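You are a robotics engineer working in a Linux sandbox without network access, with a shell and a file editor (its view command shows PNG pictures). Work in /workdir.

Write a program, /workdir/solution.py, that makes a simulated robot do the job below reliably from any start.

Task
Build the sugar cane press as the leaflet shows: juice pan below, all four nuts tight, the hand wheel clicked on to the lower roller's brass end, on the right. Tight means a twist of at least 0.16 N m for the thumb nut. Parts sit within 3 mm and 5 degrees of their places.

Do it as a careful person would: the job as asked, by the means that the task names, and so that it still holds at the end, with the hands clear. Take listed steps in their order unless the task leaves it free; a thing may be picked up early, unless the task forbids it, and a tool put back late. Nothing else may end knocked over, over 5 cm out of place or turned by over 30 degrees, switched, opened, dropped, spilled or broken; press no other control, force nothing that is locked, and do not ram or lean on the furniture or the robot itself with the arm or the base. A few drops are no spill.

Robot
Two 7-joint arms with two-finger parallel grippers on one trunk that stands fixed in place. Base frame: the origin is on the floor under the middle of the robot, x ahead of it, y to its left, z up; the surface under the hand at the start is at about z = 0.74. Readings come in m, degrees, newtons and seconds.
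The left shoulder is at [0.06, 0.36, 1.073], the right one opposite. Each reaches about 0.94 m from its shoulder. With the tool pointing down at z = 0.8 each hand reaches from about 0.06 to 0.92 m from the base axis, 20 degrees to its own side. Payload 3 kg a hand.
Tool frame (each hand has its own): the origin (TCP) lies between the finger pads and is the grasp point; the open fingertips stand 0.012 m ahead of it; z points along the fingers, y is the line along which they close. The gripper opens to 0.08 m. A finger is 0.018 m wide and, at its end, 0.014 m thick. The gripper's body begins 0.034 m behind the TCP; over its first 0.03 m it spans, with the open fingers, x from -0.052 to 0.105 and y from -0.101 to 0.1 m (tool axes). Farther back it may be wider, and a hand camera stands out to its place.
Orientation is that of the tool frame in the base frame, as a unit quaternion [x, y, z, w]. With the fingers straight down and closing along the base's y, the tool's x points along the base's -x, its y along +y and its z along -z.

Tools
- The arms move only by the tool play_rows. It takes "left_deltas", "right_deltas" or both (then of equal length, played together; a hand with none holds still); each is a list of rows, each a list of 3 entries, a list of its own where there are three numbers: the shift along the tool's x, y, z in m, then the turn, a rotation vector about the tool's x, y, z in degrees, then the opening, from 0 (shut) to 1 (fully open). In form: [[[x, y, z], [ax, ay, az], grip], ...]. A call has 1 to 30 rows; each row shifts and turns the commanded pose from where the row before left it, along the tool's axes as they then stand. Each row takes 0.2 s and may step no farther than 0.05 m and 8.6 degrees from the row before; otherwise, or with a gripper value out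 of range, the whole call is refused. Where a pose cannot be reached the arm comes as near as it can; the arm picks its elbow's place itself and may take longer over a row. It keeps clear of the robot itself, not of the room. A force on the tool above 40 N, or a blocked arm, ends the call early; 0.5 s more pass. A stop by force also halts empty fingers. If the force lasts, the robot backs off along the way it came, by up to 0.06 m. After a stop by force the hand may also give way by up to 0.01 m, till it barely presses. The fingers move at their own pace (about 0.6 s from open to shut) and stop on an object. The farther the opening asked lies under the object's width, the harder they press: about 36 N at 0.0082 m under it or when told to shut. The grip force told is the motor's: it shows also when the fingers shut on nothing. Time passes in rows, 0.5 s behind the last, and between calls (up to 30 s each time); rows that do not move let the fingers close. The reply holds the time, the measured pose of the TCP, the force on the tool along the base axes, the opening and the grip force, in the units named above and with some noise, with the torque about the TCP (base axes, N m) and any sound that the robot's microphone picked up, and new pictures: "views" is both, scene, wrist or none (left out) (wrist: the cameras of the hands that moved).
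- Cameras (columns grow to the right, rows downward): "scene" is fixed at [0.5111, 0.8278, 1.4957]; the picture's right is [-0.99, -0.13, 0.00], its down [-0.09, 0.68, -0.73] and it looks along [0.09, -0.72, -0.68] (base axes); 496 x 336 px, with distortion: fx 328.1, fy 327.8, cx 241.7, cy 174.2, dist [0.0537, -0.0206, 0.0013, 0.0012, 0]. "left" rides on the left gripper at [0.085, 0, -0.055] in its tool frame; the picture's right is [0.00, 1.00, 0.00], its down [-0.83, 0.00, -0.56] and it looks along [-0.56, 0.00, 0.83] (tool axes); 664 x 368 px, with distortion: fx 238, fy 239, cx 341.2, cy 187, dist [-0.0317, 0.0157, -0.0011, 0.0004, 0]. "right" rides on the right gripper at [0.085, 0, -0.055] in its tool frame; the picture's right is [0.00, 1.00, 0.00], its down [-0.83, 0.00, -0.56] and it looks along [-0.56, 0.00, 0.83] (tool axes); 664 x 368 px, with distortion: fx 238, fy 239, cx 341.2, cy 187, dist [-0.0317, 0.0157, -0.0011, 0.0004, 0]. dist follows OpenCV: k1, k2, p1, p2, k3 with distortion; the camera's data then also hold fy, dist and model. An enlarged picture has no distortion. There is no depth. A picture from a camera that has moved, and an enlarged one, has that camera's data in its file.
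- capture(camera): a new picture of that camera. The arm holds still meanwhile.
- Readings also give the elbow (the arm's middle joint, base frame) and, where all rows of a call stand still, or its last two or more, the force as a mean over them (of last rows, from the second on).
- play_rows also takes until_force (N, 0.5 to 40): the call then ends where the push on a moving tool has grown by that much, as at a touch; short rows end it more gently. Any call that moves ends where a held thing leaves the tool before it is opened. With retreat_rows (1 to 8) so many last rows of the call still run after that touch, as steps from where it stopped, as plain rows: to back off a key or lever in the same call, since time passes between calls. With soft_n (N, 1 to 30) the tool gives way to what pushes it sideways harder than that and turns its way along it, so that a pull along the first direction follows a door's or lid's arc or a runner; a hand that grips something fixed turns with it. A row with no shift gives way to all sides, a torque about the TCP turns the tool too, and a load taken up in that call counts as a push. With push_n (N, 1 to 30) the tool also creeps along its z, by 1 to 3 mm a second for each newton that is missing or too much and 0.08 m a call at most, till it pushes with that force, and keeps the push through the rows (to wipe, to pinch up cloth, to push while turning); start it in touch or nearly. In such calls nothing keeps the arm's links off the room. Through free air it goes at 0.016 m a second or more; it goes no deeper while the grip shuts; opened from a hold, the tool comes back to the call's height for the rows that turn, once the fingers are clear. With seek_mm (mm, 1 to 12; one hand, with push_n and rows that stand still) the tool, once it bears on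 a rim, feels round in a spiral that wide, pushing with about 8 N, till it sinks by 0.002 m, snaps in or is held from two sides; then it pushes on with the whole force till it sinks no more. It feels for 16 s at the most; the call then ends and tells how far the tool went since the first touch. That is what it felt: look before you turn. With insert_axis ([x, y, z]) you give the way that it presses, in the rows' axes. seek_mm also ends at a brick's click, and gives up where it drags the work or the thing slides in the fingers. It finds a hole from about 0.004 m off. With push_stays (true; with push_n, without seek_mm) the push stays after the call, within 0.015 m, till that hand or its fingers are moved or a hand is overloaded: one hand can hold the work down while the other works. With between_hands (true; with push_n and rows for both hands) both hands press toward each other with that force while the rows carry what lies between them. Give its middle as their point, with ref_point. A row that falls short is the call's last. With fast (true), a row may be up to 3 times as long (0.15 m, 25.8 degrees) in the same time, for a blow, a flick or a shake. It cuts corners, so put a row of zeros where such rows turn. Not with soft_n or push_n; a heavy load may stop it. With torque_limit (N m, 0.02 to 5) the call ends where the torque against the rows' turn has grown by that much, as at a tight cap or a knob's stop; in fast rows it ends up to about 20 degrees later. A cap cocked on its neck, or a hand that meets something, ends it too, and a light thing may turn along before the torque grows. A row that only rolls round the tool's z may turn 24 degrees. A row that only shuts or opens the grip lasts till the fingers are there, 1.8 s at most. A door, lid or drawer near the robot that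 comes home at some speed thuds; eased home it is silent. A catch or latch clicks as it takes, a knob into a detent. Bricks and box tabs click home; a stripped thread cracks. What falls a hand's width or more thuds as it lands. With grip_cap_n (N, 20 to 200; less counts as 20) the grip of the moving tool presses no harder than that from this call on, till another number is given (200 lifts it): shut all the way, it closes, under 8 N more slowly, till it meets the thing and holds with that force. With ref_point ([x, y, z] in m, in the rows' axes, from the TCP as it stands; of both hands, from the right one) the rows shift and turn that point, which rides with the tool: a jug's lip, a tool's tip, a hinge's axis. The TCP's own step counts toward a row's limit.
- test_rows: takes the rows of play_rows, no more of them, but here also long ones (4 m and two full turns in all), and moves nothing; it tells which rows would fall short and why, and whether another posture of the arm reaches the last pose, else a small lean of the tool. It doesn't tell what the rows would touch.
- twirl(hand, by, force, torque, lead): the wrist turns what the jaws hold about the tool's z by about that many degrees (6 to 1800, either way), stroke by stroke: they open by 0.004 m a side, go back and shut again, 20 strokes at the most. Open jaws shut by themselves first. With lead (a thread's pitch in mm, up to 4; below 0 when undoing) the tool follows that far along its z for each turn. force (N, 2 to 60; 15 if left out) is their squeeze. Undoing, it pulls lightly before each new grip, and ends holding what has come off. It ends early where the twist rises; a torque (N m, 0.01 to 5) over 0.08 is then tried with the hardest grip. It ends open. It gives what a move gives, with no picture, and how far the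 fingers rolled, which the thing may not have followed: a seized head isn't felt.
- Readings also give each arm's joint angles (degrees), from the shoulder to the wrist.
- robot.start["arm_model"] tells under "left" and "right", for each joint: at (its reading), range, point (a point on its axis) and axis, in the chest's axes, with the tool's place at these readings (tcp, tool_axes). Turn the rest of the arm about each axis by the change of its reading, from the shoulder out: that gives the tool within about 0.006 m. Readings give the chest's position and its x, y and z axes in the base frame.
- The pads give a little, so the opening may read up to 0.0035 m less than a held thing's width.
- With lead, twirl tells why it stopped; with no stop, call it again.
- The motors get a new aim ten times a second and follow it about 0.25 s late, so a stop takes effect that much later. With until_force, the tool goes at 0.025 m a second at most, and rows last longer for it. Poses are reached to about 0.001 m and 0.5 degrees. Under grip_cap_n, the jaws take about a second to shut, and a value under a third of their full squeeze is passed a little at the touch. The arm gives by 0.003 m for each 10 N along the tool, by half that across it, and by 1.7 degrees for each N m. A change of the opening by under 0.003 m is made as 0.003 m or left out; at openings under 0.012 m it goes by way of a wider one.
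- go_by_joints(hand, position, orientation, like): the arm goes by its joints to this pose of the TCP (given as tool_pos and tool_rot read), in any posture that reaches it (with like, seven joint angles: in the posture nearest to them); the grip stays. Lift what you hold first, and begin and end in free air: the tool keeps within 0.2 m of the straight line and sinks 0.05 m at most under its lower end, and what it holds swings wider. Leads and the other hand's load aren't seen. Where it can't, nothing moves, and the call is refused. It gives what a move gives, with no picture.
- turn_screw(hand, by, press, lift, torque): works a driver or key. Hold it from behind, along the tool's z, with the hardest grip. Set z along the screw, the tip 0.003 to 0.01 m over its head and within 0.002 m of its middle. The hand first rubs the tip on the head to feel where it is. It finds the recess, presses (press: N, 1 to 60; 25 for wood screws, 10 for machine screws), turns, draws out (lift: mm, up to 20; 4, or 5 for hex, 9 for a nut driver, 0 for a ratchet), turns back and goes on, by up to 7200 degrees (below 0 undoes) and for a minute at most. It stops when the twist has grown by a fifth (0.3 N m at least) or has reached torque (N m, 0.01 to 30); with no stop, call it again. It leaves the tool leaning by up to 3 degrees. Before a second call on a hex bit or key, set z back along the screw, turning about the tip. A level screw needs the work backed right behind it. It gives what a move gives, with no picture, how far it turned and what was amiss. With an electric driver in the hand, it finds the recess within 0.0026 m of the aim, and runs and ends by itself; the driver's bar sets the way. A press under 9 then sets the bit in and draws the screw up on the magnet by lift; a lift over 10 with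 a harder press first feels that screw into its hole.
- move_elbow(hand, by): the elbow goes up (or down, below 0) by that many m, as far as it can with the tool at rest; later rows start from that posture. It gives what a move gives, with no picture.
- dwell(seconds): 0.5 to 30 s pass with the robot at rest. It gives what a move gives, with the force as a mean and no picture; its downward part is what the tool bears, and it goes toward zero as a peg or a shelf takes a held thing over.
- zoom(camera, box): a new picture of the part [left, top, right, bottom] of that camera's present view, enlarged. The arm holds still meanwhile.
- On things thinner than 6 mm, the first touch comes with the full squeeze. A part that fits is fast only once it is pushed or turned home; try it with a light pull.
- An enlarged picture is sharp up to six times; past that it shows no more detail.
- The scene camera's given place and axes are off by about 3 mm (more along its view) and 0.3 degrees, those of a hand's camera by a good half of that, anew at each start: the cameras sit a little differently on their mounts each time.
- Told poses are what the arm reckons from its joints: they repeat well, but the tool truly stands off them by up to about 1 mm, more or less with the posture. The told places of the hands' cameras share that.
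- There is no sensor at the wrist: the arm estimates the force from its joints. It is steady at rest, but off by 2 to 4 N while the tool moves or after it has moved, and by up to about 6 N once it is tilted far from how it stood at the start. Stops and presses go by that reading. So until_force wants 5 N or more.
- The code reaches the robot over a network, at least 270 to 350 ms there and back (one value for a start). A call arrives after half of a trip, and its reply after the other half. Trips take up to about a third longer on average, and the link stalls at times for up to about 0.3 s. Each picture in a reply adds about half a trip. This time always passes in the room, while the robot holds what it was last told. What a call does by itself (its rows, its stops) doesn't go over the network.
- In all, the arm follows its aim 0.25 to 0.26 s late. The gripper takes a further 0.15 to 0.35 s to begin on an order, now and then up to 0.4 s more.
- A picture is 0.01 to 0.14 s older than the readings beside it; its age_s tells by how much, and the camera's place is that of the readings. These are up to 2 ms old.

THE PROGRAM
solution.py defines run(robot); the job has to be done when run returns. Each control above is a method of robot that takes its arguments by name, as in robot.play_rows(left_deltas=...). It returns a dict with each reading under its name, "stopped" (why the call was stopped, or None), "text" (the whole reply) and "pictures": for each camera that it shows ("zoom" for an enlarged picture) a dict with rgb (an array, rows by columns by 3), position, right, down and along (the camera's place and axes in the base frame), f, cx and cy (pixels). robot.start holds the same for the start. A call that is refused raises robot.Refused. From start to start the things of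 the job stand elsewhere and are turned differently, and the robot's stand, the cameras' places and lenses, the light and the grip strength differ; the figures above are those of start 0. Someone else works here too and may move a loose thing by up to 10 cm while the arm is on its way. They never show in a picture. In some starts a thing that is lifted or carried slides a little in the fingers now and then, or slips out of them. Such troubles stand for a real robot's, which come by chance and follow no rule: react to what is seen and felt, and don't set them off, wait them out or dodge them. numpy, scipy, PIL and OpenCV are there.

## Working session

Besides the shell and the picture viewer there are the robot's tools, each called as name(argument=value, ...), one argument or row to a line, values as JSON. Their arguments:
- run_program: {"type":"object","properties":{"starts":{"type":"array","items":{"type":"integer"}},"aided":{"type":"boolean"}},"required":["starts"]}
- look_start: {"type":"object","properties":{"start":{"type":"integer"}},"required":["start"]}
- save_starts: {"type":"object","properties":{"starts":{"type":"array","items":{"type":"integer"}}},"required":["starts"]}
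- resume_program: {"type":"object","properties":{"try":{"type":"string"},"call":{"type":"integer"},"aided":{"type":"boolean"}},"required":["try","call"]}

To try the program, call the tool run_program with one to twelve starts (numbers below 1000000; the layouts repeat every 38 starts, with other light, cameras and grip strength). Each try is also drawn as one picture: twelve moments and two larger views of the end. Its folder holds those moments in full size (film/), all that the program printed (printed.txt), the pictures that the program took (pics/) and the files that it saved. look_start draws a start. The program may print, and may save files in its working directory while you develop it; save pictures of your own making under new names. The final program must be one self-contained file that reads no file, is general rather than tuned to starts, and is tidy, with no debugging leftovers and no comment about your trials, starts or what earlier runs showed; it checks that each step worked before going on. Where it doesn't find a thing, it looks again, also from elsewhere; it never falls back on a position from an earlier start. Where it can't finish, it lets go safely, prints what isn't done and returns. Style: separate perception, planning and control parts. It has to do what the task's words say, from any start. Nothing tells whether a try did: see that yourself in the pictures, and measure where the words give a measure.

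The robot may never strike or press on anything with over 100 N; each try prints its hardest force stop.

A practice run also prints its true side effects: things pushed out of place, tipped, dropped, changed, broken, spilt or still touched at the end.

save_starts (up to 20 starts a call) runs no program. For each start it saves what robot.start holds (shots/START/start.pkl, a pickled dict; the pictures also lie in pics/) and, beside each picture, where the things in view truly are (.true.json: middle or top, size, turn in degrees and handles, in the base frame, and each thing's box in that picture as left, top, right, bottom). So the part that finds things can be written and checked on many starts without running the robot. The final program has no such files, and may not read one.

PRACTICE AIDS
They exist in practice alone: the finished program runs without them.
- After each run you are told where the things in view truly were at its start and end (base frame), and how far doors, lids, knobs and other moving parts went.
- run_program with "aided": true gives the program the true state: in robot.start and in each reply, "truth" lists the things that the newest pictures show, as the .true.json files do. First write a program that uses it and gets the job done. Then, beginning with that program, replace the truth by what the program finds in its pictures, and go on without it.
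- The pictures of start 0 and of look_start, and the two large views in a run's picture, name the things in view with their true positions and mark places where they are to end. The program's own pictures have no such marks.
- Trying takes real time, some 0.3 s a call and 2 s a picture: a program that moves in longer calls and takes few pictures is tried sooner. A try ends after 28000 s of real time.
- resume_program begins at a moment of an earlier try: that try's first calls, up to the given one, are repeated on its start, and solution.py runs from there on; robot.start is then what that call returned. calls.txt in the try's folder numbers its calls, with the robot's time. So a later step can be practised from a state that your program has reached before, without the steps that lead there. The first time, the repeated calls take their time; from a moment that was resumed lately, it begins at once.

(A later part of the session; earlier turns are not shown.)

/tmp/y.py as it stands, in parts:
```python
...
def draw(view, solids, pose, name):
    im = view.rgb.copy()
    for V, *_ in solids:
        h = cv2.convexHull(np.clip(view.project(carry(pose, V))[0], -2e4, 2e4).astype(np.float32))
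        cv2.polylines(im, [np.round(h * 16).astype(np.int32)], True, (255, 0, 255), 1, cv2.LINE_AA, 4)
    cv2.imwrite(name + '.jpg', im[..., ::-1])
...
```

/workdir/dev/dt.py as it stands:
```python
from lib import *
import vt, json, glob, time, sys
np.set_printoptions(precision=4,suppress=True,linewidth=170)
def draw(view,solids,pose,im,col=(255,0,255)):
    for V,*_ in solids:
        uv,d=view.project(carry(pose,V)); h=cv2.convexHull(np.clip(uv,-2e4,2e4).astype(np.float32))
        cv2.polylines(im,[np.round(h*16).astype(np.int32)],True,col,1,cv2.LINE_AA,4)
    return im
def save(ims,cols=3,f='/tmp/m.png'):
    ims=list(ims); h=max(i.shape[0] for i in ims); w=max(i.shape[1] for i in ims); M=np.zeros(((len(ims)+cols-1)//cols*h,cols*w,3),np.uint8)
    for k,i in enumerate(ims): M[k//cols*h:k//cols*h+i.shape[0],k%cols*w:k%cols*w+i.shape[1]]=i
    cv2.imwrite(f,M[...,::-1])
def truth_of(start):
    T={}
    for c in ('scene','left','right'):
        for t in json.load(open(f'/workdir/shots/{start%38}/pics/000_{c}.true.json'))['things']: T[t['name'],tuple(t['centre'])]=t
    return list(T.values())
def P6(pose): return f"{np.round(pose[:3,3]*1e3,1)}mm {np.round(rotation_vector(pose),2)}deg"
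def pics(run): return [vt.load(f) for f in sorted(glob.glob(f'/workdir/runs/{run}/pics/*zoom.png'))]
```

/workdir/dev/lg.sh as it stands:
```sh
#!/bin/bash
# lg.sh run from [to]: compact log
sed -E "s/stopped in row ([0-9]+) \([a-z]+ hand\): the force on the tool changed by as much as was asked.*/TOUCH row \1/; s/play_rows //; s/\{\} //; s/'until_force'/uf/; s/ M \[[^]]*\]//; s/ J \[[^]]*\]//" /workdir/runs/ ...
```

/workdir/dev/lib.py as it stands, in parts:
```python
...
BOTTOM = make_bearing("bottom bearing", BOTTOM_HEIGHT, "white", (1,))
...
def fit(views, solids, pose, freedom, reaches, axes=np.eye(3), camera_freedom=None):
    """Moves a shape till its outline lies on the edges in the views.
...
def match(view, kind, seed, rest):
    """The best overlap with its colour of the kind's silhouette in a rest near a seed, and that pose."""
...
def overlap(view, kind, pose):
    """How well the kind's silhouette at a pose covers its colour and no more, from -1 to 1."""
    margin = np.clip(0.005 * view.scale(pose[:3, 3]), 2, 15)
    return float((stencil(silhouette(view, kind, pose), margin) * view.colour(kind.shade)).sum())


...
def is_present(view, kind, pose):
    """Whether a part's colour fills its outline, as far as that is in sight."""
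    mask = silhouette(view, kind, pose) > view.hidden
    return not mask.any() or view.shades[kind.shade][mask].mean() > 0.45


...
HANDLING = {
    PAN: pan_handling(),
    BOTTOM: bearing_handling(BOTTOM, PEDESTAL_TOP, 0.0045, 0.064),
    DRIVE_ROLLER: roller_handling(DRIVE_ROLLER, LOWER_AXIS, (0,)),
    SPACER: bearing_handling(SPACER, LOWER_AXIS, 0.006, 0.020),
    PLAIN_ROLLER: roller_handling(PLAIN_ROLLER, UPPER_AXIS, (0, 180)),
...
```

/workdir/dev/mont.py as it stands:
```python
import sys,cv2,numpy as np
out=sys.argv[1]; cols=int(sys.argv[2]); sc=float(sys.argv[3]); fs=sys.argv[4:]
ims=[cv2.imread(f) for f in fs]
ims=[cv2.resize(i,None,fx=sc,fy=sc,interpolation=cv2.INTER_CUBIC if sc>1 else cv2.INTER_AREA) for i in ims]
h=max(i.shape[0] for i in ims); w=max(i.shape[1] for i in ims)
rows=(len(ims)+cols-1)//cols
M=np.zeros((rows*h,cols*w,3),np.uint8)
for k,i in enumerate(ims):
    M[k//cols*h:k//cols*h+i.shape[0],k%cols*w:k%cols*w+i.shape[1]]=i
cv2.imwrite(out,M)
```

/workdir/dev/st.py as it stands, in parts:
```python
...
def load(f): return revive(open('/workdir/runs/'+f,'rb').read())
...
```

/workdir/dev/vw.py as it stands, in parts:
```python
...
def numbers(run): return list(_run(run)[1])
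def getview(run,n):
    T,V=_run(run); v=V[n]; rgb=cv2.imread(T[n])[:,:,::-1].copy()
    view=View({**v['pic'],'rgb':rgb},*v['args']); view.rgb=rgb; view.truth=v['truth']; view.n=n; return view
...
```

```bash
cd /workdir; W=220 dev/lg.sh 035_start162 108 156 | cut -c1-220; ls runs/035_start162/ | tr '\n' ' '; cat dev/st.py
```

```text
108 223.3 left 13 {uf: 7.0} [0.8123, 0.0776, 0.8901] F [-0.3, 2.5, 2.2] w 0.0192 44.0  
109 224.7 left 1 [0.8123, 0.0776, 0.8903] F [-0.1, 2.5, 2.5] w 0.0262 0.0  
110 226.2 left 3 [0.8123, 0.0772, 0.9657] F [-0.5, 1.5, 0.4] w 0.0262 0.1  
# 111 installed True bottom bearing cpu 33 true [([0.806, 0.078, 0.821], -89.0, 0)] [0.8066 0.0777 0.821 ]
# 111 take left bottom bearing [0.558  0.1929 0.751 ] to SEAT [0.8066 0.2017 0.821 ] 1.9 2.8 cpu 33
113 231.1 left 13 [0.5581, 0.1855, 0.833] F [2.2, 1.9, -0.4] w 0.0325 0.1  
115 232.8 left 2 [0.5597, 0.185, 0.803] F [1.0, 1.5, 0.4] w 0.0325 0.1  
116 235.7 left 10 {uf: 7.0} [0.5598, 0.1865, 0.758] F [1.1, 2.4, 2.0] w 0.0325 0.1  
117 236.9 left 1 [0.5596, 0.1865, 0.7579] F [0.8, 2.4, 2.9] w 0.0196 44.3  
118 238.4 left 4 [0.5597, 0.186, 0.8211] F [0.7, 2.0, -0.4] w 0.0 30.2 stopped in row 4 (left hand): the held thing left the tool; the commanded pose is now the measured one {'stopped in row 4 (left hand)': 'the held thi
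# 118 RECOVER the bottom bearing slipped
119 239.7 left 2 {uf: 15} [0.5595, 0.1859, 0.8327] F [0.3, 1.2, -2.2] w 0.0 29.5  
121 243.4 left 12 [0.5067, 0.1866, 1.0152] F [0.9, 0.6, 0.4] w 0.0 30.3  
124 252.2 left 24 [0.5234, 0.1921, 0.8739] F [0.9, 0.9, 2.0] w 0.0 30.1  
127 255.7 left 9 [0.5442, 0.2271, 0.8739] F [-0.2, 0.8, 0.1] w 0.0 30.4  
# 128 NOW bottom bearing [0.5638 0.1918 0.751 ] views [125, 128] (('bot', 0.561, 0.192, 0.751, 1.0, 0.68), 95, array([0., 0., 1.])) true [([0.561, 0.192, 0.751], 5.0, 0)]
# 128 NOW looked [0.5597 0.186  0.8211] missing []
# 128 take left bottom bearing [0.5608 0.1915 0.751 ] to SEAT [0.8066 0.2017 0.821 ] 1.9 2.8 cpu 40
130 262.7 left 6 [0.5614, 0.1847, 0.8324] F [-0.6, 2.6, 1.9] w 0.0318 0.0  
132 264.4 left 1 [0.5617, 0.1837, 0.8017] F [-0.4, 1.8, -0.3] w 0.0318 0.2  
133 267.1 left 9 {uf: 7.0} [0.5622, 0.1845, 0.7572] F [1.7, 1.2, 2.9] w 0.0318 0.0  
134 268.5 left 1 [0.5621, 0.1845, 0.7571] F [1.7, 1.1, 3.1] w 0.0196 43.5  
135 270.1 left 4 [0.5615, 0.1848, 0.8316] F [0.8, 2.4, -0.9] w 0.0196 44.0  
137 274.7 left 17 [0.8129, 0.2017, 0.9636] F [0.6, 1.3, -1.6] w 0.0196 43.8  
# 138 held bottom bearing [ 9.2 -0.2 -8.6]mm [-0.15 10.88 -0.04]deg {'white': 0.0} 0.0196 true [([-0.1, 1.3, -0.5], 91.0, 1)]
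# 138 RECOVER the bottom bearing has shifted in the fingers
139 276.6 left 1 {uf: 15} [0.8128, 0.2019, 0.963] F [0.8, 1.6, -1.1] w 0.0196 44.0  
# 139 RECOVER there is no place for the bottom bearing
140 279.4 left 4 {uf: 15} [0.813, 0.202, 1.0034] F [0.3, 1.3, -2.3] w 0.0196 44.6  
# 140 RECOVER there is no place for the bottom bearing
141 282.1 left 4 {uf: 15} [0.8134, 0.2025, 1.0405] F [0.0, 0.9, -2.1] w 0.0196 43.8  
# 141 RECOVER there is no place for the bottom bearing
142 283.4 left 1 {uf: 15} [0.8133, 0.2025, 1.041] F [1.0, 0.8, -1.8] w 0.0196 44.2  
# 142 RECOVER there is no place for the bottom bearing
143 285.0 left 1 {uf: 15} [0.8132, 0.2026, 1.0427] F [0.8, 1.4, -1.4] w 0.0196 43.6  
# 143 RECOVER there is no place for the bottom bearing
144 286.3 left 1 {uf: 15} [0.8135, 0.2024, 1.0433] F [0.7, 1.7, -1.8] w 0.0196 44.0  
# 144 RECOVER there is no place for the bottom bearing
145 287.6 left 1 {uf: 15} [0.8134, 0.2025, 1.0443] F [0.1, 1.8, -1.5] w 0.0196 43.5  
# 145 RECOVER there is no place for the bottom bearing
146 288.9 left 1 {uf: 15} [0.8129, 0.2025, 1.0456] F [0.8, 0.3, 0.5] w 0.0196 44.1  
# 146 RECOVER there is no place for the bottom bearing
147 290.2 left 1 {uf: 15} [0.8132, 0.2023, 1.0461] F [1.2, 0.7, -1.7] w 0.0196 44.3  
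# 147 RECOVER there is no place for the bottom bearing
148 291.6 left 1 {uf: 15} [0.8131, 0.2022, 1.0471] F [0.3, 1.1, -0.9] w 0.0196 44.2  
# 148 RECOVER there is no place for the bottom bearing
149 293.0 left 1 {uf: 15} [0.8131, 0.2023, 1.0485] F [0.8, 1.5, -0.4] w 0.0196 44.1  
# 149 RECOVER there is no place for the bottom bearing
150 294.4 left 1 {uf: 15} [0.8129, 0.2025, 1.0495] F [0.2, 1.6, -0.8] w 0.0196 43.9  
151 300.0 left 30 {uf: 7.0} [0.813, 0.2019, 0.9412] F [1.7, 1.5, -0.6] w 0.0196 44.3 TOUCH row 24
152 301.4 left 1 [0.8119, 0.2014, 0.9412] F [1.8, 3.3, 1.2] w 0.0266 0.1  {'heard': 'thud'}
153 302.8 left 3 [0.8126, 0.2025, 1.0169] F [0.3, 0.3, 0.3] w 0.0266 0.1  
155 307.9 left 18 [0.3403, 0.6398, 1.0953] F [0.6, 2.4, 2.8] w 0.0266 0.0  
calls.txt film film.png held_138.jpg log.txt pics printed.txt solution.py state_035_survey.pkl state_095_jui.pkl state_111_bot.pkl state_119_trouble.pkl state_139_trouble.pkl state_140_trouble.pkl state_141_trouble.pkl state_142_trouble.pkl state_143_trouble.pkl state_144_trouble.pkl state_145_trouble.pkl state_146_trouble.pkl state_147_trouble.pkl state_148_trouble.pkl state_149_trouble.pkl state_150_trouble.pkl views.pkl from dt import *
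import lib, pickle
src=open('/workdir/dev/hooks.py').read()
import io
LAST={}
exec(src[src.index('class Spy'):src.index('def say')])
def load(f): return revive(open('/workdir/runs/'+f,'rb').read())
def follow_why(arm, room, joints, poses, opening, margin, load=None):
    for i,pose in enumerate(poses):
        g=room.hand_gap(pose, opening)
        if g < margin: return f'hand {i}/{len(poses)} {g:.4f}'
        if load and room.load_gap(pose, load) < margin: return f'load {i}/{len(poses)}'
    for i,pose in enumerate(poses):
        p = arm.reach(pose, joints)
        if p is None: return f'reach {i}/{len(poses)} {joints.round()}'
        if np.abs(p.joints - joints).max() > 20: return f'jump {i}/{len(poses)} {joints.round()} {p.joints.round()}'
        if room.wrist_gap(p) < margin: return f'wrist {i}/{len(poses)}'
        joints = p.joints
    return 'ok'
```

View /workdir/runs/035_start162/held_138.jpg

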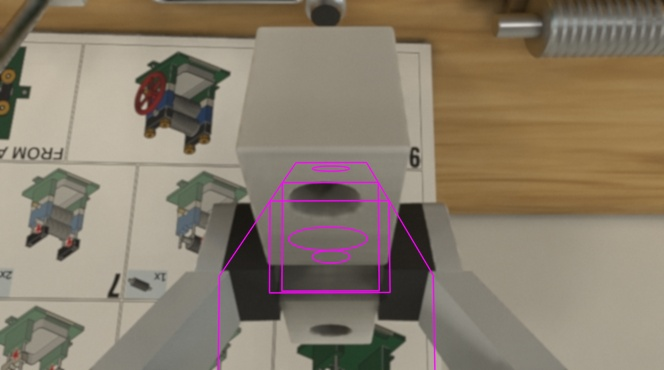

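```bash
cd /workdir; cat src/e_control.py; cat dev/vw.py dev/dt.py dev/pic.py
```

```text
# ============================================================================
# Control
# ============================================================================

FULL_OPENING = 0.08
EMPTY = 0.0012    # shut fingers that read less than this hold nothing
TOUCH = 7.0       # newtons at which a careful move stops
OPEN_AIR = 1.04   # the height above which the arm may swing freely


class Trouble(Exception):
    """A step went wrong; the job looks again and has another go."""


class Slip(Trouble):
    """A part slipped in the fingers or out of them, which says nothing against the plan."""


def rows_through(poses, opening):
    steps = [inverse(last) @ pose for last, pose in zip(poses, poses[1:])]
    grip = float(np.clip(opening / FULL_OPENING, 0, 1))
    return [[step[:3, 3].tolist(), rotation_vector(step).tolist(), grip] for step in steps]


class Hand:
    """Drives one arm with its gripper and its camera."""

    def __init__(self, robot, side, arm):
        self.robot, self.side, self.arm = robot, side, arm
        self.lens = robot.start["pictures"][side]
        self.sounds = ""
        self.read(robot.start)
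        self.aim = self.pose            # the pose that the motors were last told
        self.opening = self.width       # as last asked for
        self.load = None
        self.correction = np.eye(4)     # from the camera's told place to its true one
        self.wood = None                # the table's tone in this camera
        self.frame = None               # the frame's pose as this hand sees it

    def read(self, reply):
        self.pose = shift(*reply[self.side + "_tool_pos"])
        self.pose[:3, :3] = Rotation.from_quat(reply[self.side + "_tool_rot"]).as_matrix()
        self.joints = np.array(reply[self.side + "_joint angles"], float)
        self.force = np.array(reply[self.side + "_force"])
        self.width = reply[self.side + "_grip_width"]
        self.sounds += str(reply.get("heard") or "")

    def order(self, control, **arguments):
        """Calls one of the robot's controls and checks the hold; tells why the call was stopped, if it was."""
        try:
            reply = control(**arguments)
        except self.robot.Refused as refusal:
            raise Trouble(f"the robot refused an order: {refusal}") from None
        self.read(reply)
        load = self.load
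        if load and abs(self.width - load.width) > min(0.005, load.width / 2):
            self.aim, self.load = self.pose, replace(load, width=self.width) if self.width > EMPTY else None
            raise Slip(f"the {load.kind.name} slipped")
        return reply["stopped"] or ""

    def send_rows(self, poses, **options):
        return self.order(self.robot.play_rows, **{self.side + "_deltas": rows_through([self.aim] + poses, self.opening)}, **options)

    # ---- Moving ----

    def play(self, poses, **options):
        """Goes through the poses; tells why it stopped early, if it did."""
        strides = []
        for last, pose in zip([self.aim] + poses, poses):
            count = 1 + int(max(distance(last, pose) / 0.047, swing(last, pose) / 8.3))
            strides += [blend(last, pose, (index + 1) / count) for index in range(count)]
        while strides:
            batch, strides = strides[:30], strides[30:]
            stopped = self.send_rows(batch, **options)
            if stopped or distance(batch[-1], self.pose) > 0.008 or swing(batch[-1], self.pose) > 3:
                self.aim = self.pose
                return stopped or "it fell short"
            # The readings scatter round the aim, so they correct it only by a part.
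            self.aim = batch[-1] if strides else blend(batch[-1], self.pose, 0.2)
        return ""

    def run_through(self, poses):
        stopped = self.play(poses)
        if stopped:
            raise Trouble(f"the {self.side} hand did not get through: {stopped}")

    def move(self, *poses, stride=0.03):
        """Goes in straight lines from pose to pose, with a halt at each corner."""
        legs = [glide(start, end, stride=stride)[1::2] + [end] for start, end in zip((self.aim,) + poses, poses)]
        self.run_through([pose for leg in legs for pose in leg][:-1])

    def feel(self, pose, force=TOUCH, stride=0.005):
        """Moves slowly toward a pose; tells whether it touched something on the way."""
        return bool(self.play(glide(self.aim, pose, stride=stride)[1::2], until_force=force))

    def nudge(self, step):
        """Shifts the aim by a small step, whether or not the tool can follow; the arm's give makes a force of it."""
        poses = [moved(self.aim, step * part / 3) for part in (1, 2, 3)]
        self.aim = self.pose if self.send_rows(poses) else poses[-1]

    def seek(self, direction, reach):
        """Presses lightly that way and feels round for a hole."""
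        self.send_rows([self.aim] * 5, push_n=7, seek_mm=1000 * reach, insert_axis=(direction @ self.pose[:3, :3]).tolist())
        self.aim = self.pose

    def set_opening(self, opening):
        self.opening = opening
        self.play([self.aim])

    def rest(self):
        self.order(self.robot.dwell, seconds=0.5)

    def twirl(self, **options):
        stopped = self.order(self.robot.twirl, hand=self.side, **options)
        self.aim, self.opening = self.pose, self.width
        return stopped

    # ---- Going round things ----

    def take_first(self, ways):
        """Goes along the first of the ways that the robot says it can follow; tells whether there was one."""
        for poses, _ in itertools.islice(ways, 4):
            rows = rows_through([self.aim] + poses[::-1][::len(poses) // 30 + 1][::-1], self.opening)
            if "would fall short" not in self.robot.test_rows(**{self.side + "_deltas": rows})["text"]:
                self.run_through(poses[1::2])
                return True
        return False

    def travel(self, pose, room):
        """Goes to a pose, if need be changing the arm's posture in the open air; tells whether it found a way."""
        arm, opening = self.arm, max(self.width, self.opening)
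        if self.take_first(routes(arm, room, self.joints, self.aim, pose, opening, self.load)):
            return True
        goal = arm.reach_afresh(pose)
        way_back, home = next(ways_home(arm, room, goal, opening, self.load) if goal else iter(()), (None, None))
        if home is None:
            return False
        if not self.take_first(ways_home(arm, room, replace(home, joints=self.joints, tool=self.aim), opening, self.load)):
            self.play(glide(self.aim, moved(self.aim, Z * max(OPEN_AIR + 0.02 - self.aim[2, 3], 0)))[1::2])
        if self.pose[2, 3] < OPEN_AIR:
            return False
        self.order(self.robot.go_by_joints, hand=self.side, position=home.tool[:3, 3].tolist(),
                   orientation=Rotation.from_matrix(home.tool[:3, :3]).as_quat().tolist(), like=home.joints.tolist())
        self.aim = self.pose
        return self.take_first(itertools.chain([(way_back[-2::-1] + [pose], goal)],
                                               routes(arm, room, self.joints, self.aim, pose, opening, self.load)))

    # ---- Looking ----

    def view(self, points=None):
        """A picture of all that the camera sees, or an enlarged one round the points."""
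        height, width = self.lens["rgb"].shape[:2]
        limits = np.array([0, 0, width, height])
        if points is not None:
            local = carry(inverse(self.pose @ CAMERA), points)
            pixels = local[:, :2] / np.maximum(local[:, 2:], 0.01) * self.lens["f"] + (self.lens["cx"], self.lens["cy"])
            pixels = np.clip(pixels, 0, (width, height))
            middle, half = (pixels.max(axis=0) + pixels.min(axis=0)) / 2, np.maximum(np.ptp(pixels, axis=0) / 2 + 18, 55)
            limits = np.clip(np.concatenate([middle - half, middle + half]), 0, (width, height) * 2)
        picture = self.robot.zoom(camera=self.side, box=[int(limit) for limit in limits])["pictures"]["zoom"]
        if self.wood is None:
            self.wood = table_tone(picture["rgb"])
        return View(picture, self.correction, self.wood, self.width)
from dt import *
import pickle, pic, functools
KINDS={k.name:k for k in LOOSE_KINDS}
@functools.lru_cache(None)
def _run(run):
    R='/workdir/runs/'+run; return pic.table(R),{v['n']:v for v in pickle.load(open(R+'/views.pkl','rb'))}
def numbers(run): return list(_run(run)[1])
def getview(run,n):
    T,V=_run(run); v=V[n]; rgb=cv2.imread(T[n])[:,:,::-1].copy()
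    view=View({**v['pic'],'rgb':rgb},*v['args']); view.rgb=rgb; view.truth=v['truth']; view.n=n; return view
def true(view,kind,near):
    T=sorted([t for t in view.truth or [] if t['name']==kind.name],key=lambda t:np.linalg.norm(np.subtract(t['centre'],near)))
    return T and (T[0]['centre'],T[0]['yaw'],T[0]['tilt'])
from lib import *
import vt, json, glob, time, sys
np.set_printoptions(precision=4,suppress=True,linewidth=170)
def draw(view,solids,pose,im,col=(255,0,255)):
    for V,*_ in solids:
        uv,d=view.project(carry(pose,V)); h=cv2.convexHull(np.clip(uv,-2e4,2e4).astype(np.float32))
        cv2.polylines(im,[np.round(h*16).astype(np.int32)],True,col,1,cv2.LINE_AA,4)
    return im
def save(ims,cols=3,f='/tmp/m.png'):
    ims=list(ims); h=max(i.shape[0] for i in ims); w=max(i.shape[1] for i in ims); M=np.zeros(((len(ims)+cols-1)//cols*h,cols*w,3),np.uint8)
    for k,i in enumerate(ims): M[k//cols*h:k//cols*h+i.shape[0],k%cols*w:k%cols*w+i.shape[1]]=i
    cv2.imwrite(f,M[...,::-1])
def truth_of(start):
    T={}
    for c in ('scene','left','right'):
        for t in json.load(open(f'/workdir/shots/{start%38}/pics/000_{c}.true.json'))['things']: T[t['name'],tuple(t['centre'])]=t
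    return list(T.values())
def P6(pose): return f"{np.round(pose[:3,3]*1e3,1)}mm {np.round(rotation_vector(pose),2)}deg"
def pics(run): return [vt.load(f) for f in sorted(glob.glob(f'/workdir/runs/{run}/pics/*zoom.png'))]
# pic.py RUN cols scale call... (or file names) -> /tmp/m.png
import sys,re,glob,os,subprocess
def table(R):
    z=[int(re.match(r'\d+',l).group()) for l in open(f'{R}/calls.txt') if re.match(r'\d+',l) and l.split()[-1]=='zoom']
    p=sorted(glob.glob(f'{R}/pics/*_zoom.png'),key=lambda f:int(os.path.basename(f).split('_')[0]))
    return dict(zip(z[len(z)-len(p):],p))
if __name__=='__main__':
    R='/workdir/runs/'+sys.argv[1]; T=table(R)
    if len(sys.argv)<3: print(list(T)); sys.exit()
    fs=[T[min(T,key=lambda n:abs(n-int(a)))] if a.isdigit() else f'{R}/{a}' for a in sys.argv[4:]]
    if os.path.exists('/tmp/m.png'): os.remove('/tmp/m.png')
    subprocess.run(['python','/workdir/dev/mont.py','/tmp/m.png',sys.argv[2],sys.argv[3],*fs])
```

```bash
cd /workdir/runs; python - <<'E'
import re,glob,ast
rows=[]
for f in sorted(glob.glob('03[0-9]_start*/log.txt')+glob.glob('02[6-9]_start*/log.txt')):
    for l in open(f):
        m=re.match(r'# (\d+) held (.*?) \[(.*?)\]mm \[(.*?)\]deg (\{.*?\}) \S+ true (.*)',l)
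        if m:
            ag=ast.literal_eval(m[5]); d=[float(x) for x in m[3].split()]; r=[float(x) for x in m[4].split()]
            rows.append((f[:-8],m[1],m[2],d,r,ag,m[6].strip()))
print(len(rows))
import collections
c=collections.Counter((r[2][:3], min(int(10*max([v for k,v in r[5].items() if k!='hole']+[0])),9)) for r in rows)
for k in sorted({k for k,_ in c}): print(k,[c[k,i] for i in range(10)])
for r in rows:
    a=max([v for k,v in r[5].items() if k!='hole']+[0])
    if a<0.4 or max(map(abs,r[3]))>3 or abs(r[4][1])>4: print(*r[:2],r[2][:3],r[3],r[4][1],r[5],r[6])
E
```

```text
750
bot [6, 0, 0, 1, 1, 9, 13, 21, 31, 65]
cla [0, 0, 0, 0, 2, 4, 11, 18, 25, 45]
dri [0, 0, 0, 1, 4, 20, 1, 0, 0, 0]
han [0, 0, 0, 2, 1, 3, 12, 20, 11, 6]
jui [0, 0, 6, 8, 1, 0, 0, 0, 5, 13]
pla [0, 0, 1, 1, 5, 15, 2, 0, 0, 0]
spa [0, 0, 0, 0, 0, 0, 2, 7, 16, 93]
thu [0, 0, 0, 0, 0, 7, 16, 13, 11, 195]
028_start41 73 jui [2.4, 0.4, -1.2] -0.68 {'grey': 0.38} [([-1.3, -0.2, 0.4], 90.0, 0)]
028_start41 122 dri [0.0, -0.0, -8.7] -4.56 {'grey': 0.55} [([-11.6, -0.1, 0.0], 161.0, 90)]
028_start41 126 dri [1.1, 0.0, -10.6] 0.03 {'grey': 0.6} [([-11.8, -0.4, -0.4], 178.0, 90)]
028_start41 174 pla [0.2, 0.9, -7.5] -2.86 {'grey': 0.48} [([1.7, -0.3, 0.0], 161.0, 90)]
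028_start41 178 pla [1.1, 0.2, -8.0] 1.32 {'grey': 0.4} [([1.2, -0.2, 1.1], -177.0, 90)]
028_start47 54 jui [0.6, 0.4, -1.0] -1.09 {'grey': 0.3} [([-0.3, 0.7, 0.5], 90.0, 0)]
028_start52 54 jui [0.7, -0.3, -0.1] -1.45 {'grey': 0.33} [([-1.0, 1.1, 0.6], 90.0, 0)]
028_start52 137 dri [-0.6, 0.1, -7.5] -5.98 {'grey': 0.56} [([-11.8, -0.3, 0.0], 178.0, 90)]
028_start52 141 dri [1.4, -0.4, -9.0] 0.18 {'grey': 0.53} [([-11.1, -0.6, 0.2], -14.0, 90)]
028_start52 189 pla [-0.5, -0.0, -7.4] -5.92 {'grey': 0.52} [([1.6, -0.1, 0.0], 178.0, 90)]
028_start52 193 pla [1.5, 0.2, -9.4] 0.14 {'grey': 0.55} [([1.3, -0.0, -0.5], -10.0, 90)]
028_start52 344 han [1.8, 0.6, -2.0] 8.36 {'brass': 0.03, 'red': 0.86} [([-0.4, 0.8, -1.3], 87.0, 99)]
030_start101 50 jui [2.0, 0.3, -1.2] -0.25 {'grey': 0.32} [([0.4, 0.2, 0.5], -90.0, 0)]
030_start101 105 dri [-1.3, -0.3, -8.5] -4.04 {'grey': 0.52} [([-12.8, 0.3, 0.0], -170.0, 90)]
030_start101 109 dri [-0.2, -0.4, -9.6] 0.05 {'grey': 0.41} [([-14.3, -0.5, 0.3], 8.0, 90)]
030_start101 157 pla [-1.7, -0.4, -8.8] -4.38 {'grey': 0.58} [([-0.4, 0.1, -0.0], -171.0, 90)]
030_start101 161 pla [3.2, -0.1, -9.6] -0.33 {'grey': 0.48} [([0.2, 0.3, 0.0], 0.0, 90)]
030_start103 59 jui [1.4, 0.4, -1.4] -0.91 {'grey': 0.26} [([0.6, 1.8, 0.6], 90.0, 0)]
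030_start103 75 bot [-0.1, 1.1, -2.5] -0.49 {'hole': 0.99, 'white': 0.39} [([1.0, 0.2, 0.3], 91.0, 0)]
030_start103 105 dri [-0.3, 0.1, -7.8] -5.06 {'grey': 0.48} [([-13.2, -0.0, -0.1], -178.0, 90)]
030_start103 109 dri [1.0, 0.1, -10.7] -0.08 {'grey': 0.57} [([-13.3, -0.0, -1.1], -177.0, 90)]
030_start103 167 pla [-0.7, 0.1, -8.0] -5.63 {'grey': 0.55} [([-0.4, 0.4, 0.0], -178.0, 90)]
030_start103 171 pla [2.8, 0.3, -10.0] -0.11 {'grey': 0.62} [([-1.0, -0.2, -0.5], -178.0, 90)]
030_start105 171 dri [0.2, 0.2, -8.3] -5.06 {'grey': 0.58} [([-12.2, 0.3, -0.1], 157.0, 90)]
030_start105 175 dri [0.5, 0.2, -9.5] -0.74 {'grey': 0.52} [([-12.8, -0.5, 0.3], -177.0, 90)]
030_start107 54 jui [1.2, 0.1, 0.1] -0.91 {'grey': 0.3} [([-0.8, 0.4, 0.6], 90.0, 0)]
030_start107 100 dri [0.2, 0.2, -9.1] -4.88 {'grey': 0.55} [([-11.1, 0.6, -0.0], -180.0, 90)]
030_start107 104 dri [1.2, 0.7, -9.2] -0.29 {'grey': 0.52} [([-11.0, -0.3, 0.2], -175.0, 90)]
030_start107 148 pla [0.2, 0.4, -8.6] -5.0 {'grey': 0.57} [([1.3, 0.3, 0.0], -180.0, 90)]
030_start107 152 pla [0.9, 0.5, -9.4] 0.24 {'grey': 0.54} [([1.0, -0.1, 0.4], 180.0, 90)]
030_start111 54 jui [0.4, 0.2, -0.2] -1.76 {'grey': 0.27} [([-1.6, -0.1, 0.0], 90.0, 0)]
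030_start111 100 dri [0.3, 0.4, -8.9] -5.52 {'grey': 0.53} [([-11.9, 0.4, 0.0], 171.0, 90)]
030_start111 104 dri [2.9, 0.6, -7.1] 0.31 {'grey': 0.5} [([-10.0, -0.2, 2.6], 178.0, 90)]
030_start111 148 pla [0.7, 0.7, -8.0] -2.45 {'grey': 0.39} [([1.5, 0.2, -0.0], 171.0, 90)]
030_start111 152 pla [1.3, 0.9, -8.1] 1.21 {'grey': 0.41} [([1.4, -0.3, 0.5], 179.0, 90)]
030_start111 266 thu [6.3, 0.2, -4.1] 9.0 {'brass': 0.6, 'hole': 1.0} [([-1.7, 0.2, -0.5], 41.0, 180)]
030_start111 270 thu [6.3, -0.0, -4.1] 6.18 {'brass': 0.65, 'hole': 1.0} [([-1.0, -0.0, 0.5], 56.0, 180)]
030_start111 441 thu [6.0, 0.2, -4.2] 8.57 {'brass': 0.56, 'hole': 1.0} [([-3.7, -0.1, -0.5], -8.0, 180)]
030_start111 445 thu [5.3, 0.3, -3.7] 8.0 {'brass': 0.6, 'hole': 1.0} [([-3.8, -0.1, -0.4], 21.0, 180)]
030_start112 50 jui [1.6, -0.6, -0.5] -1.07 {'grey': 0.29} [([-1.2, -0.2, -0.2], -90.0, 0)]
030_start112 96 dri [-0.6, -0.1, -6.8] -3.63 {'grey': 0.5} [([-13.0, 0.5, -0.0], 159.0, 90)]
030_start112 100 dri [-0.1, 0.4, -9.8] -0.26 {'grey': 0.53} [([-13.7, -0.2, -0.6], -175.0, 90)]
030_start112 144 pla [-0.1, 0.9, -7.2] -2.55 {'grey': 0.52} [([0.7, 0.5, 0.0], 160.0, 90)]
030_start112 148 pla [3.0, 0.5, -9.4] 0.25 {'grey': 0.5} [([0.4, -0.5, -0.3], 179.0, 90)]
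030_start45 59 jui [1.4, 0.4, 0.0] -0.18 {'grey': 0.29} [([-0.4, 0.4, 0.9], -90.0, 0)]
030_start45 121 dri [0.1, -0.2, -7.3] -3.01 {'grey': 0.48} [([-11.9, -0.8, 0.0], 162.0, 90)]
030_start45 125 dri [0.7, -0.4, -8.5] 0.45 {'grey': 0.44} [([-12.0, -0.1, 0.4], -175.0, 89)]
030_start45 173 pla [-0.1, -0.2, -7.9] -4.08 {'grey': 0.57} [([1.5, -0.2, -0.0], 162.0, 90)]
030_start45 177 pla [1.0, -0.2, -9.4] 0.01 {'grey': 0.56} [([0.5, 0.1, -0.1], -179.0, 90)]
030_start81 54 jui [1.9, 0.6, -0.9] -0.33 {'grey': 0.29} [([-1.2, 1.3, 0.1], -90.0, 0)]
030_start91 54 jui [0.6, 0.1, -1.0] -1.37 {'grey': 0.28} [([-1.6, 0.9, -0.4], -90.0, 0)]
030_start91 121 dri [-0.2, -0.3, -9.1] -4.77 {'grey': 0.54} [([-12.3, -0.5, 0.0], -173.0, 90)]
030_start91 125 dri [0.5, -0.5, -10.7] -0.37 {'grey': 0.53} [([-13.0, -0.5, -0.7], -175.0, 90)]
030_start91 173 pla [0.0, 0.8, -6.1] -2.25 {'grey': 0.42} [([0.6, -0.4, -0.1], -172.0, 90)]
030_start91 177 pla [1.3, -0.3, -11.5] -0.24 {'grey': 0.62} [([0.5, -0.7, -0.7], -177.0, 89)]
030_start91 315 han [0.0, -0.5, -3.9] -0.93 {'brass': 0.0, 'red': 0.75} [([-1.4, 0.3, -2.1], 111.0, 92)]
030_start91 319 han [-1.1, -0.4, -3.5] -0.83 {'brass': 0.0, 'red': 0.74} [([-1.5, -0.1, -2.6], -62.0, 89)]
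030_start92 54 jui [0.7, -0.1, -0.6] -1.39 {'grey': 0.31} [([-2.5, 0.8, -0.0], 90.0, 0)]
030_start92 115 dri [-0.5, 0.9, -8.5] -3.59 {'grey': 0.52} [([-11.7, 0.3, -0.0], -176.0, 90)]
030_start92 119 dri [0.4, 0.6, -9.1] 0.17 {'grey': 0.38} [([-12.4, -0.6, -0.3], -179.0, 90)]
030_start92 163 pla [0.2, 1.4, -7.3] -1.51 {'grey': 0.5} [([1.5, 0.2, -0.0], -176.0, 90)]
030_start92 167 pla [0.7, 1.1, -7.6] 1.05 {'grey': 0.28} [([1.6, -0.3, 0.8], -178.0, 90)]
030_start95 54 jui [1.2, 0.2, -0.7] -1.15 {'grey': 0.32} [([-0.2, 0.2, 0.6], -90.0, 0)]
030_start95 100 dri [0.2, 0.4, -9.1] -3.25 {'grey': 0.55} [([-12.5, 0.2, 0.0], 179.0, 90)]
030_start95 104 dri [0.7, 0.4, -9.6] -0.27 {'grey': 0.52} [([-13.2, -0.2, -0.6], -179.0, 90)]
030_start95 148 pla [0.6, 0.6, -8.5] -4.64 {'grey': 0.59} [([1.1, -0.4, -0.0], 179.0, 90)]
030_start95 152 pla [1.7, 0.4, -9.4] -0.37 {'grey': 0.55} [([1.6, -0.2, 0.2], -177.0, 90)]
030_start99 55 jui [1.6, 0.5, -0.9] -1.21 {'grey': 0.32} [([-0.5, 0.5, -0.0], -90.0, 0)]
030_start99 131 dri [1.1, 0.1, -8.7] -2.08 {'grey': 0.52} [([-10.6, 0.5, -0.0], -176.0, 90)]
030_start99 135 dri [1.2, -0.1, -9.7] -0.73 {'grey': 0.56} [([-10.7, -0.2, -0.6], -179.0, 90)]
030_start99 185 pla [0.0, 0.1, -7.3] -5.21 {'grey': 0.54} [([2.4, -0.0, -0.0], -176.0, 90)]
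030_start99 189 pla [1.7, 0.0, -9.4] -0.51 {'grey': 0.57} [([2.4, -0.3, 0.3], -178.0, 90)]
033_start41 268 thu [-1.0, -0.2, 3.3] 0.36 {'brass': 1.0, 'hole': 1.0} [([0.2, 0.3, 2.6], -23.0, 0)]
033_start45 335 han [0.1, 0.1, 0.3] -6.13 {'brass': 0.33, 'red': 0.88} [([-2.7, 2.1, -2.1], -89.0, 85)]
033_start45 340 han [0.7, 0.6, 0.6] 3.01 {'brass': 0.35, 'red': 0.14} [([-5.4, 1.7, -1.3], -90.0, 66)]
034_start116 71 bot [0.6, -0.8, 4.4] -0.09 {'hole': 1.0, 'white': 0.58} [([1.0, -0.9, 1.5], 90.0, 4)]
034_start121 260 thu [-0.4, -0.2, 3.3] 0.31 {'brass': 1.0, 'hole': 1.0} [([-0.1, -0.1, 2.4], 112.0, 0)]
034_start124 106 bot [-1.8, 0.4, 3.2] 2.48 {'white': 0.0} [([-0.7, 0.5, 0.2], 91.0, 0)]
034_start124 627 thu [-3.6, 0.4, 1.8] 1.26 {'brass': 1.0, 'hole': 1.0} [([-1.8, 0.9, 0.2], 158.0, 0)]
034_start124 894 thu [-3.5, 0.4, 1.9] 1.28 {'brass': 1.0, 'hole': 1.0} [([-1.7, 0.3, 0.4], 78.0, 0)]
034_start124 1026 thu [-2.7, 0.4, 3.1] 1.41 {'brass': 1.0, 'hole': 1.0} [([-0.3, 0.2, 1.5], -177.0, 0)]
034_start124 1318 thu [3.6, -0.5, -1.3] -0.14 {'brass': 1.0, 'hole': 1.0} [([3.8, -1.1, -2.1], 113.0, 8)]
034_start124 1850 thu [0.1, -0.2, 2.1] 10.53 {'brass': 0.68} [([1.6, -0.4, 0.2], 128.0, 17)]
034_start126 103 bot [-3.2, -0.6, 0.3] -0.22 {'hole': 1.0, 'white': 1.0} [([-1.1, 0.3, -0.6], -60.0, 1)]
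034_start127 89 bot [-0.9, -0.3, 0.6] -0.91 {'white': 0.0} [([-0.6, -0.2, 0.4], -90.0, 0)]
035_start131 136 bot [-1.9, 0.7, 5.5] 2.13 {'white': 0.73} [([1.3, 0.4, 0.7], 89.0, 90)]
035_start132 313 bot [-0.1, 0.1, 3.1] -4.26 {'hole': 1.0, 'white': 0.68} [([0.8, -0.5, 2.3], 90.0, 4)]
035_start132 787 han [-1.7, 0.6, -2.0] -13.88 {'brass': 0.38, 'red': 0.66} [([-4.3, 0.7, -4.0], 83.0, 76)]
035_start132 893 han [3.4, -0.1, 1.4] 26.32 {'brass': 0.85, 'red': 0.65} [([3.8, 0.2, 0.6], 90.0, 61)]
035_start132 1010 han [-0.7, -0.8, -1.5] -5.16 {'brass': 0.25, 'red': 0.56} [([-1.2, 0.2, -4.0], -42.0, 93)]
035_start132 1123 han [1.5, 0.0, -1.4] 10.3 {'brass': 0.0, 'red': 0.73} [([-1.9, 0.3, -4.2], -63.0, 99)]
035_start132 1164 han [5.6, -0.4, -2.8] 25.26 {'brass': 0.0, 'red': 0.87} [([2.5, -0.2, -3.0], 92.0, 116)]
035_start132 1278 han [-1.9, 0.6, 1.8] -15.76 {'brass': 0.3, 'red': 0.11} [([-4.7, 0.6, -0.0], -90.0, 74)]
035_start132 1399 han [0.8, 0.1, -3.5] 6.33 {'brass': 0.0, 'red': 0.88} [([-1.1, 0.4, -5.0], -64.0, 97)]
035_start134 147 bot [-1.1, 0.8, 3.6] 2.89 {'white': 0.0} [([0.3, 0.3, 0.0], 90.0, 0)]
035_start135 132 bot [0.1, 0.1, 0.4] -0.67 {'white': 0.02} [([0.6, -0.2, -0.4], 0.0, 90)]
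035_start135 637 thu [-3.4, -0.1, 3.0] 3.38 {'brass': 0.73} [([0.1, -0.1, 0.0], 112.0, 16)]
035_start135 710 thu [3.2, 0.4, -1.1] -1.3 {'brass': 1.0, 'hole': 0.02} [([1.6, -0.4, -0.3], 175.0, 106)]
035_start143 516 thu [3.4, -0.5, 2.4] -4.56 {'brass': 1.0, 'hole': 0.37} [([1.9, -0.0, 3.0], -142.0, 107)]
035_start162 105 bot [-0.5, -0.4, 2.6] 2.48 {'white': 0.0} [([0.3, 0.2, -0.4], -90.0, 0)]
035_start162 138 bot [9.2, -0.2, -8.6] 10.88 {'white': 0.0} [([-0.1, 1.3, -0.5], 91.0, 1)]
```

```bash
cd /workdir/dev; cat > /tmp/t2.py <<'E'
import sys; sys.path.insert(0,'/workdir/dev')
from vw import *
from st import load
job=load('035_start132/state_112_trouble.pkl'); sc=job.scene
print([n for n in numbers('035_start132') if 100<n<130 or 295<n<312])
ims=[]
for n in (110,119,122,[n for n in numbers('035_start132') if n>298][0]):
    v=getview('035_start132',n); im=v.rgb.copy()
    if n>298:
        for s in HANDLING[BOTTOM].seats:
            p=sc.frame@s; draw(v,BOTTOM.solids,p,im); print(is_present(v,BOTTOM,p),overlap(v,BOTTOM,p), fit([v],BOTTOM.solids,p,(0.001,)*3+(0.5,)*3,(0.002,0.001)).agreement)
    ims.append(cv2.resize(im,None,fx=.7,fy=.7))
save(ims,2)
E
python /tmp/t2.py
```

```text
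[101, 105, 108, 111, 115, 119, 122, 125, 128, 298, 301, 306]Traceback (most recent call last):
  File "/tmp/t2.py", line 8, in <module>
    v=getview('035_start132',n); im=v.rgb.copy()
  File "/workdir/dev/vw.py", line 9, in getview
    T,V=_run(run); v=V[n]; rgb=cv2.imread(T[n])[:,:,::-1].copy()
                     ~^^^
KeyError: 110
```

View /tmp/m.png

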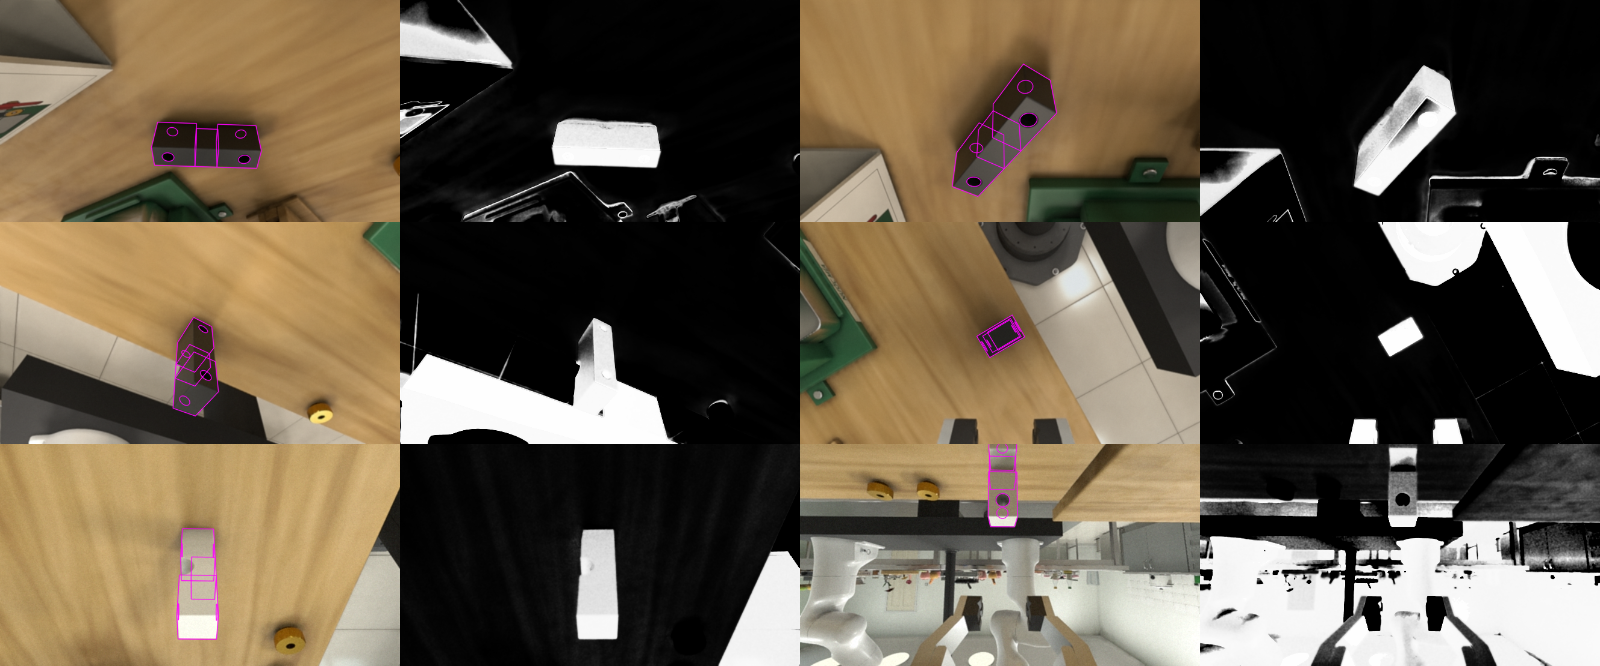

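```bash
cd /workdir/dev; sed -i 's/(110,119/(111,119/' /tmp/t2.py; rm /tmp/m.png; python /tmp/t2.py
```

```text
[101, 105, 108, 111, 115, 119, 122, 125, 128, 298, 301, 306]
True 0.04807506501674652 {'hole': 0.25833333333333336, 'white': 0.33125}
True 0.0 {}
```

View /tmp/m.png

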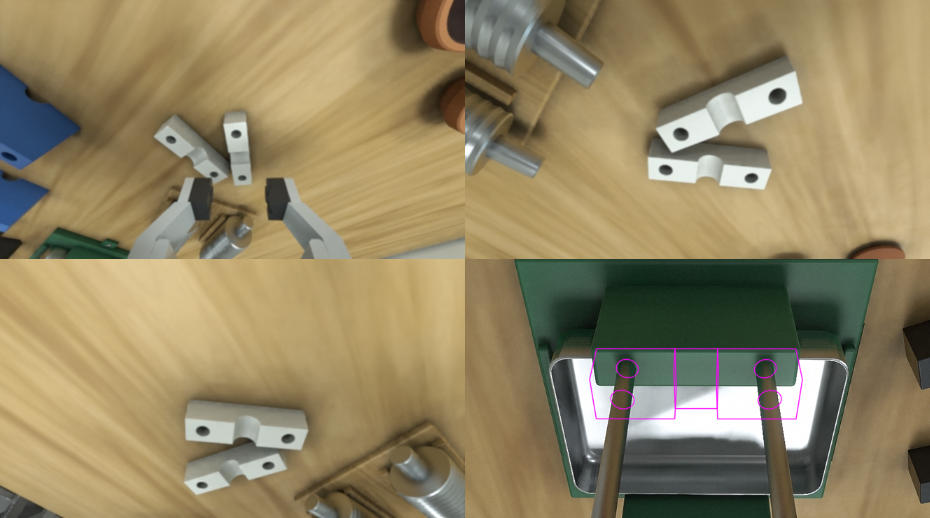

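```bash
cd /workdir/dev; cat top.py; cat t_turn.py; ls ../runs/035_start{130,134,135,147}/state* | sed 's/.*runs.//' | tr '\n' ' '
```

```text
from t_plan2 import *
COL={'juice pan':(160,160,160),'bottom bearing':(255,255,255),'spacer bearing':(60,90,255),'clamp bearing':(0,0,0),'thumb nut':(255,200,0),'hand wheel':(255,0,0),'drive roller':(200,120,0),'plain roller':(0,200,200)}
def top(sc,label='',k=420):
    im=np.full((int(0.66*k),int(1.1*k),3),(150,120,90),np.uint8); f=sc.frame[:3,3]
    def px(p): return int((0.62-(p[1]-f[1]))*k),int((0.36-(p[0]-f[0]))*k)
    for i,b in enumerate(sc.outlines(*sc.things)):
        for p in b: cv2.circle(im,px(p),1,(0,130,0) if i==0 else (220,200,220),-1)
    for t in sc.things:
        for p in t.balls(): cv2.circle(im,px(p),1,COL[t.kind.name],-1)
    for sy in (0.36,-0.36): cv2.circle(im,px((0.06,sy)),int(0.80*k),(255,255,0),1)
    cv2.putText(im,label,(5,20),0,0.6,(255,255,255),1); return im
if __name__=='__main__':
    save([top(setup(s)[0],f"{s} {L[s]['frame'][:2,3].round(2)} {L[s]['leaflet'] is not None}") for s in map(int,sys.argv[1:])],3)
from t_plan2 import *
# topple each kind in turn, where it lies, and plan back
rng=np.random.default_rng(int(sys.argv[1]))
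for s in map(int,sys.argv[1:]):
    sc,P=setup(s); line=f'{s:2d} '; t0=time.time()
    for k,H in HANDLING.items():
        for i,seat in enumerate(H.seats):
            t=sc.loose(k)[0]
            if i==len(H.seats)-1:
              for j,rest in list(enumerate(k.rests))[1:]:
                keep={u:u.pose for u in sc.things}; room=sc.room(t)
                for _ in range(200):
                    p=shift(*(t.position[:2]+rng.normal(0,0.04,2)),TABLE)@turn(Z,rng.uniform(0,360))@rest
                    if room.part_gap(k,p)>0.004 and sc.has_ground(p[:3,3]): break
                t.pose=p; t1=time.time(); m,l=solve(sc,P,k,seat); print(s,f'{k.name[:3]}{j}:{l}{"" if m else "FAIL"+str(p[:2,3].round(2))}({time.time()-t1:.0f})',flush=True)
                for u in keep: u.pose=keep[u]
            t.pose=sc.frame@seat; t.seated=True
    print(line,round(time.time()-t0),flush=True)
035_start130/state_043_survey.pkl 035_start130/state_059_jui.pkl 035_start130/state_073_trouble.pkl 035_start130/state_135_bot.pkl 035_start130/state_143_bot.pkl 035_start134/state_043_survey.pkl 035_start134/state_059_jui.pkl 035_start134/state_093_trouble.pkl 035_start134/state_153_bot.pkl 035_start134/state_191_bot.pkl 035_start134/state_208_dri.pkl 035_start134/state_226_spa.pkl 035_start134/state_242_spa.pkl 035_start134/state_259_pla.pkl 035_start134/state_273_trouble.pkl 035_start134/state_298_cla.pkl 035_start134/state_316_cla.pkl 035_start134/state_330_trouble.pkl 035_start134/state_351_trouble.pkl 035_start134/state_390_thu.pkl 035_start134/state_412_thu.pkl 035_start134/state_456_thu.pkl 035_start134/state_518_thu.pkl 035_start134/state_530_trouble.pkl 035_start134/state_546_han.pkl 035_start135/state_043_survey.pkl 035_start135/state_055_trouble.pkl 035_start135/state_080_jui.pkl 035_start135/state_090_trouble.pkl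 035_start135/state_112_trouble.pkl 035_start135/state_155_trouble.pkl 035_start135/state_185_bot.pkl 035_start135/state_211_trouble.pkl 035_start135/state_232_trouble.pkl 035_start135/state_249_trouble.pkl 035_start135/state_278_bot.pkl 035_start135/state_295_dri.pkl 035_start135/state_311_spa.pkl 035_start135/state_327_spa.pkl 035_start135/state_342_pla.pkl 035_start135/state_354_trouble.pkl 035_start135/state_401_trouble.pkl 035_start135/state_441_trouble.pkl 035_start135/state_466_cla.pkl 035_start135/state_476_trouble.pkl 035_start135/state_494_trouble.pkl 035_start135/state_540_cla.pkl 035_start135/state_552_trouble.pkl 035_start135/state_565_trouble.pkl 035_start135/state_588_trouble.pkl 035_start135/state_625_thu.pkl 035_start135/state_681_thu.pkl 035_start135/state_770_thu.pkl 035_start135/state_779_thu.pkl 035_start147/state_043_survey.pkl 035_start147/state_071_trouble.pkl 035_start147/state_096_jui.pkl 035_start147/state_112_bot.pkl 035_start147/state_130_bot.pkl 035_start147/state_145_dri.pkl 035_start147/state_157_trouble.pkl 035_start147/state_182_spa.pkl 035_start147/state_220_spa.pkl 035_start147/state_237_pla.pkl 035_start147/state_251_trouble.pkl 035_start147/state_280_cla.pkl 035_start147/state_323_cla.pkl 035_start147/state_335_trouble.pkl 035_start147/state_361_trouble.pkl 035_start147/state_400_thu.pkl 035_start147/state_431_thu.pkl 035_start147/state_437_trouble.pkl 035_start147/state_490_thu.pkl 035_start147/state_538_thu.pkl 035_start147/state_552_trouble.pkl 035_start147/state_567_han.pkl 
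```

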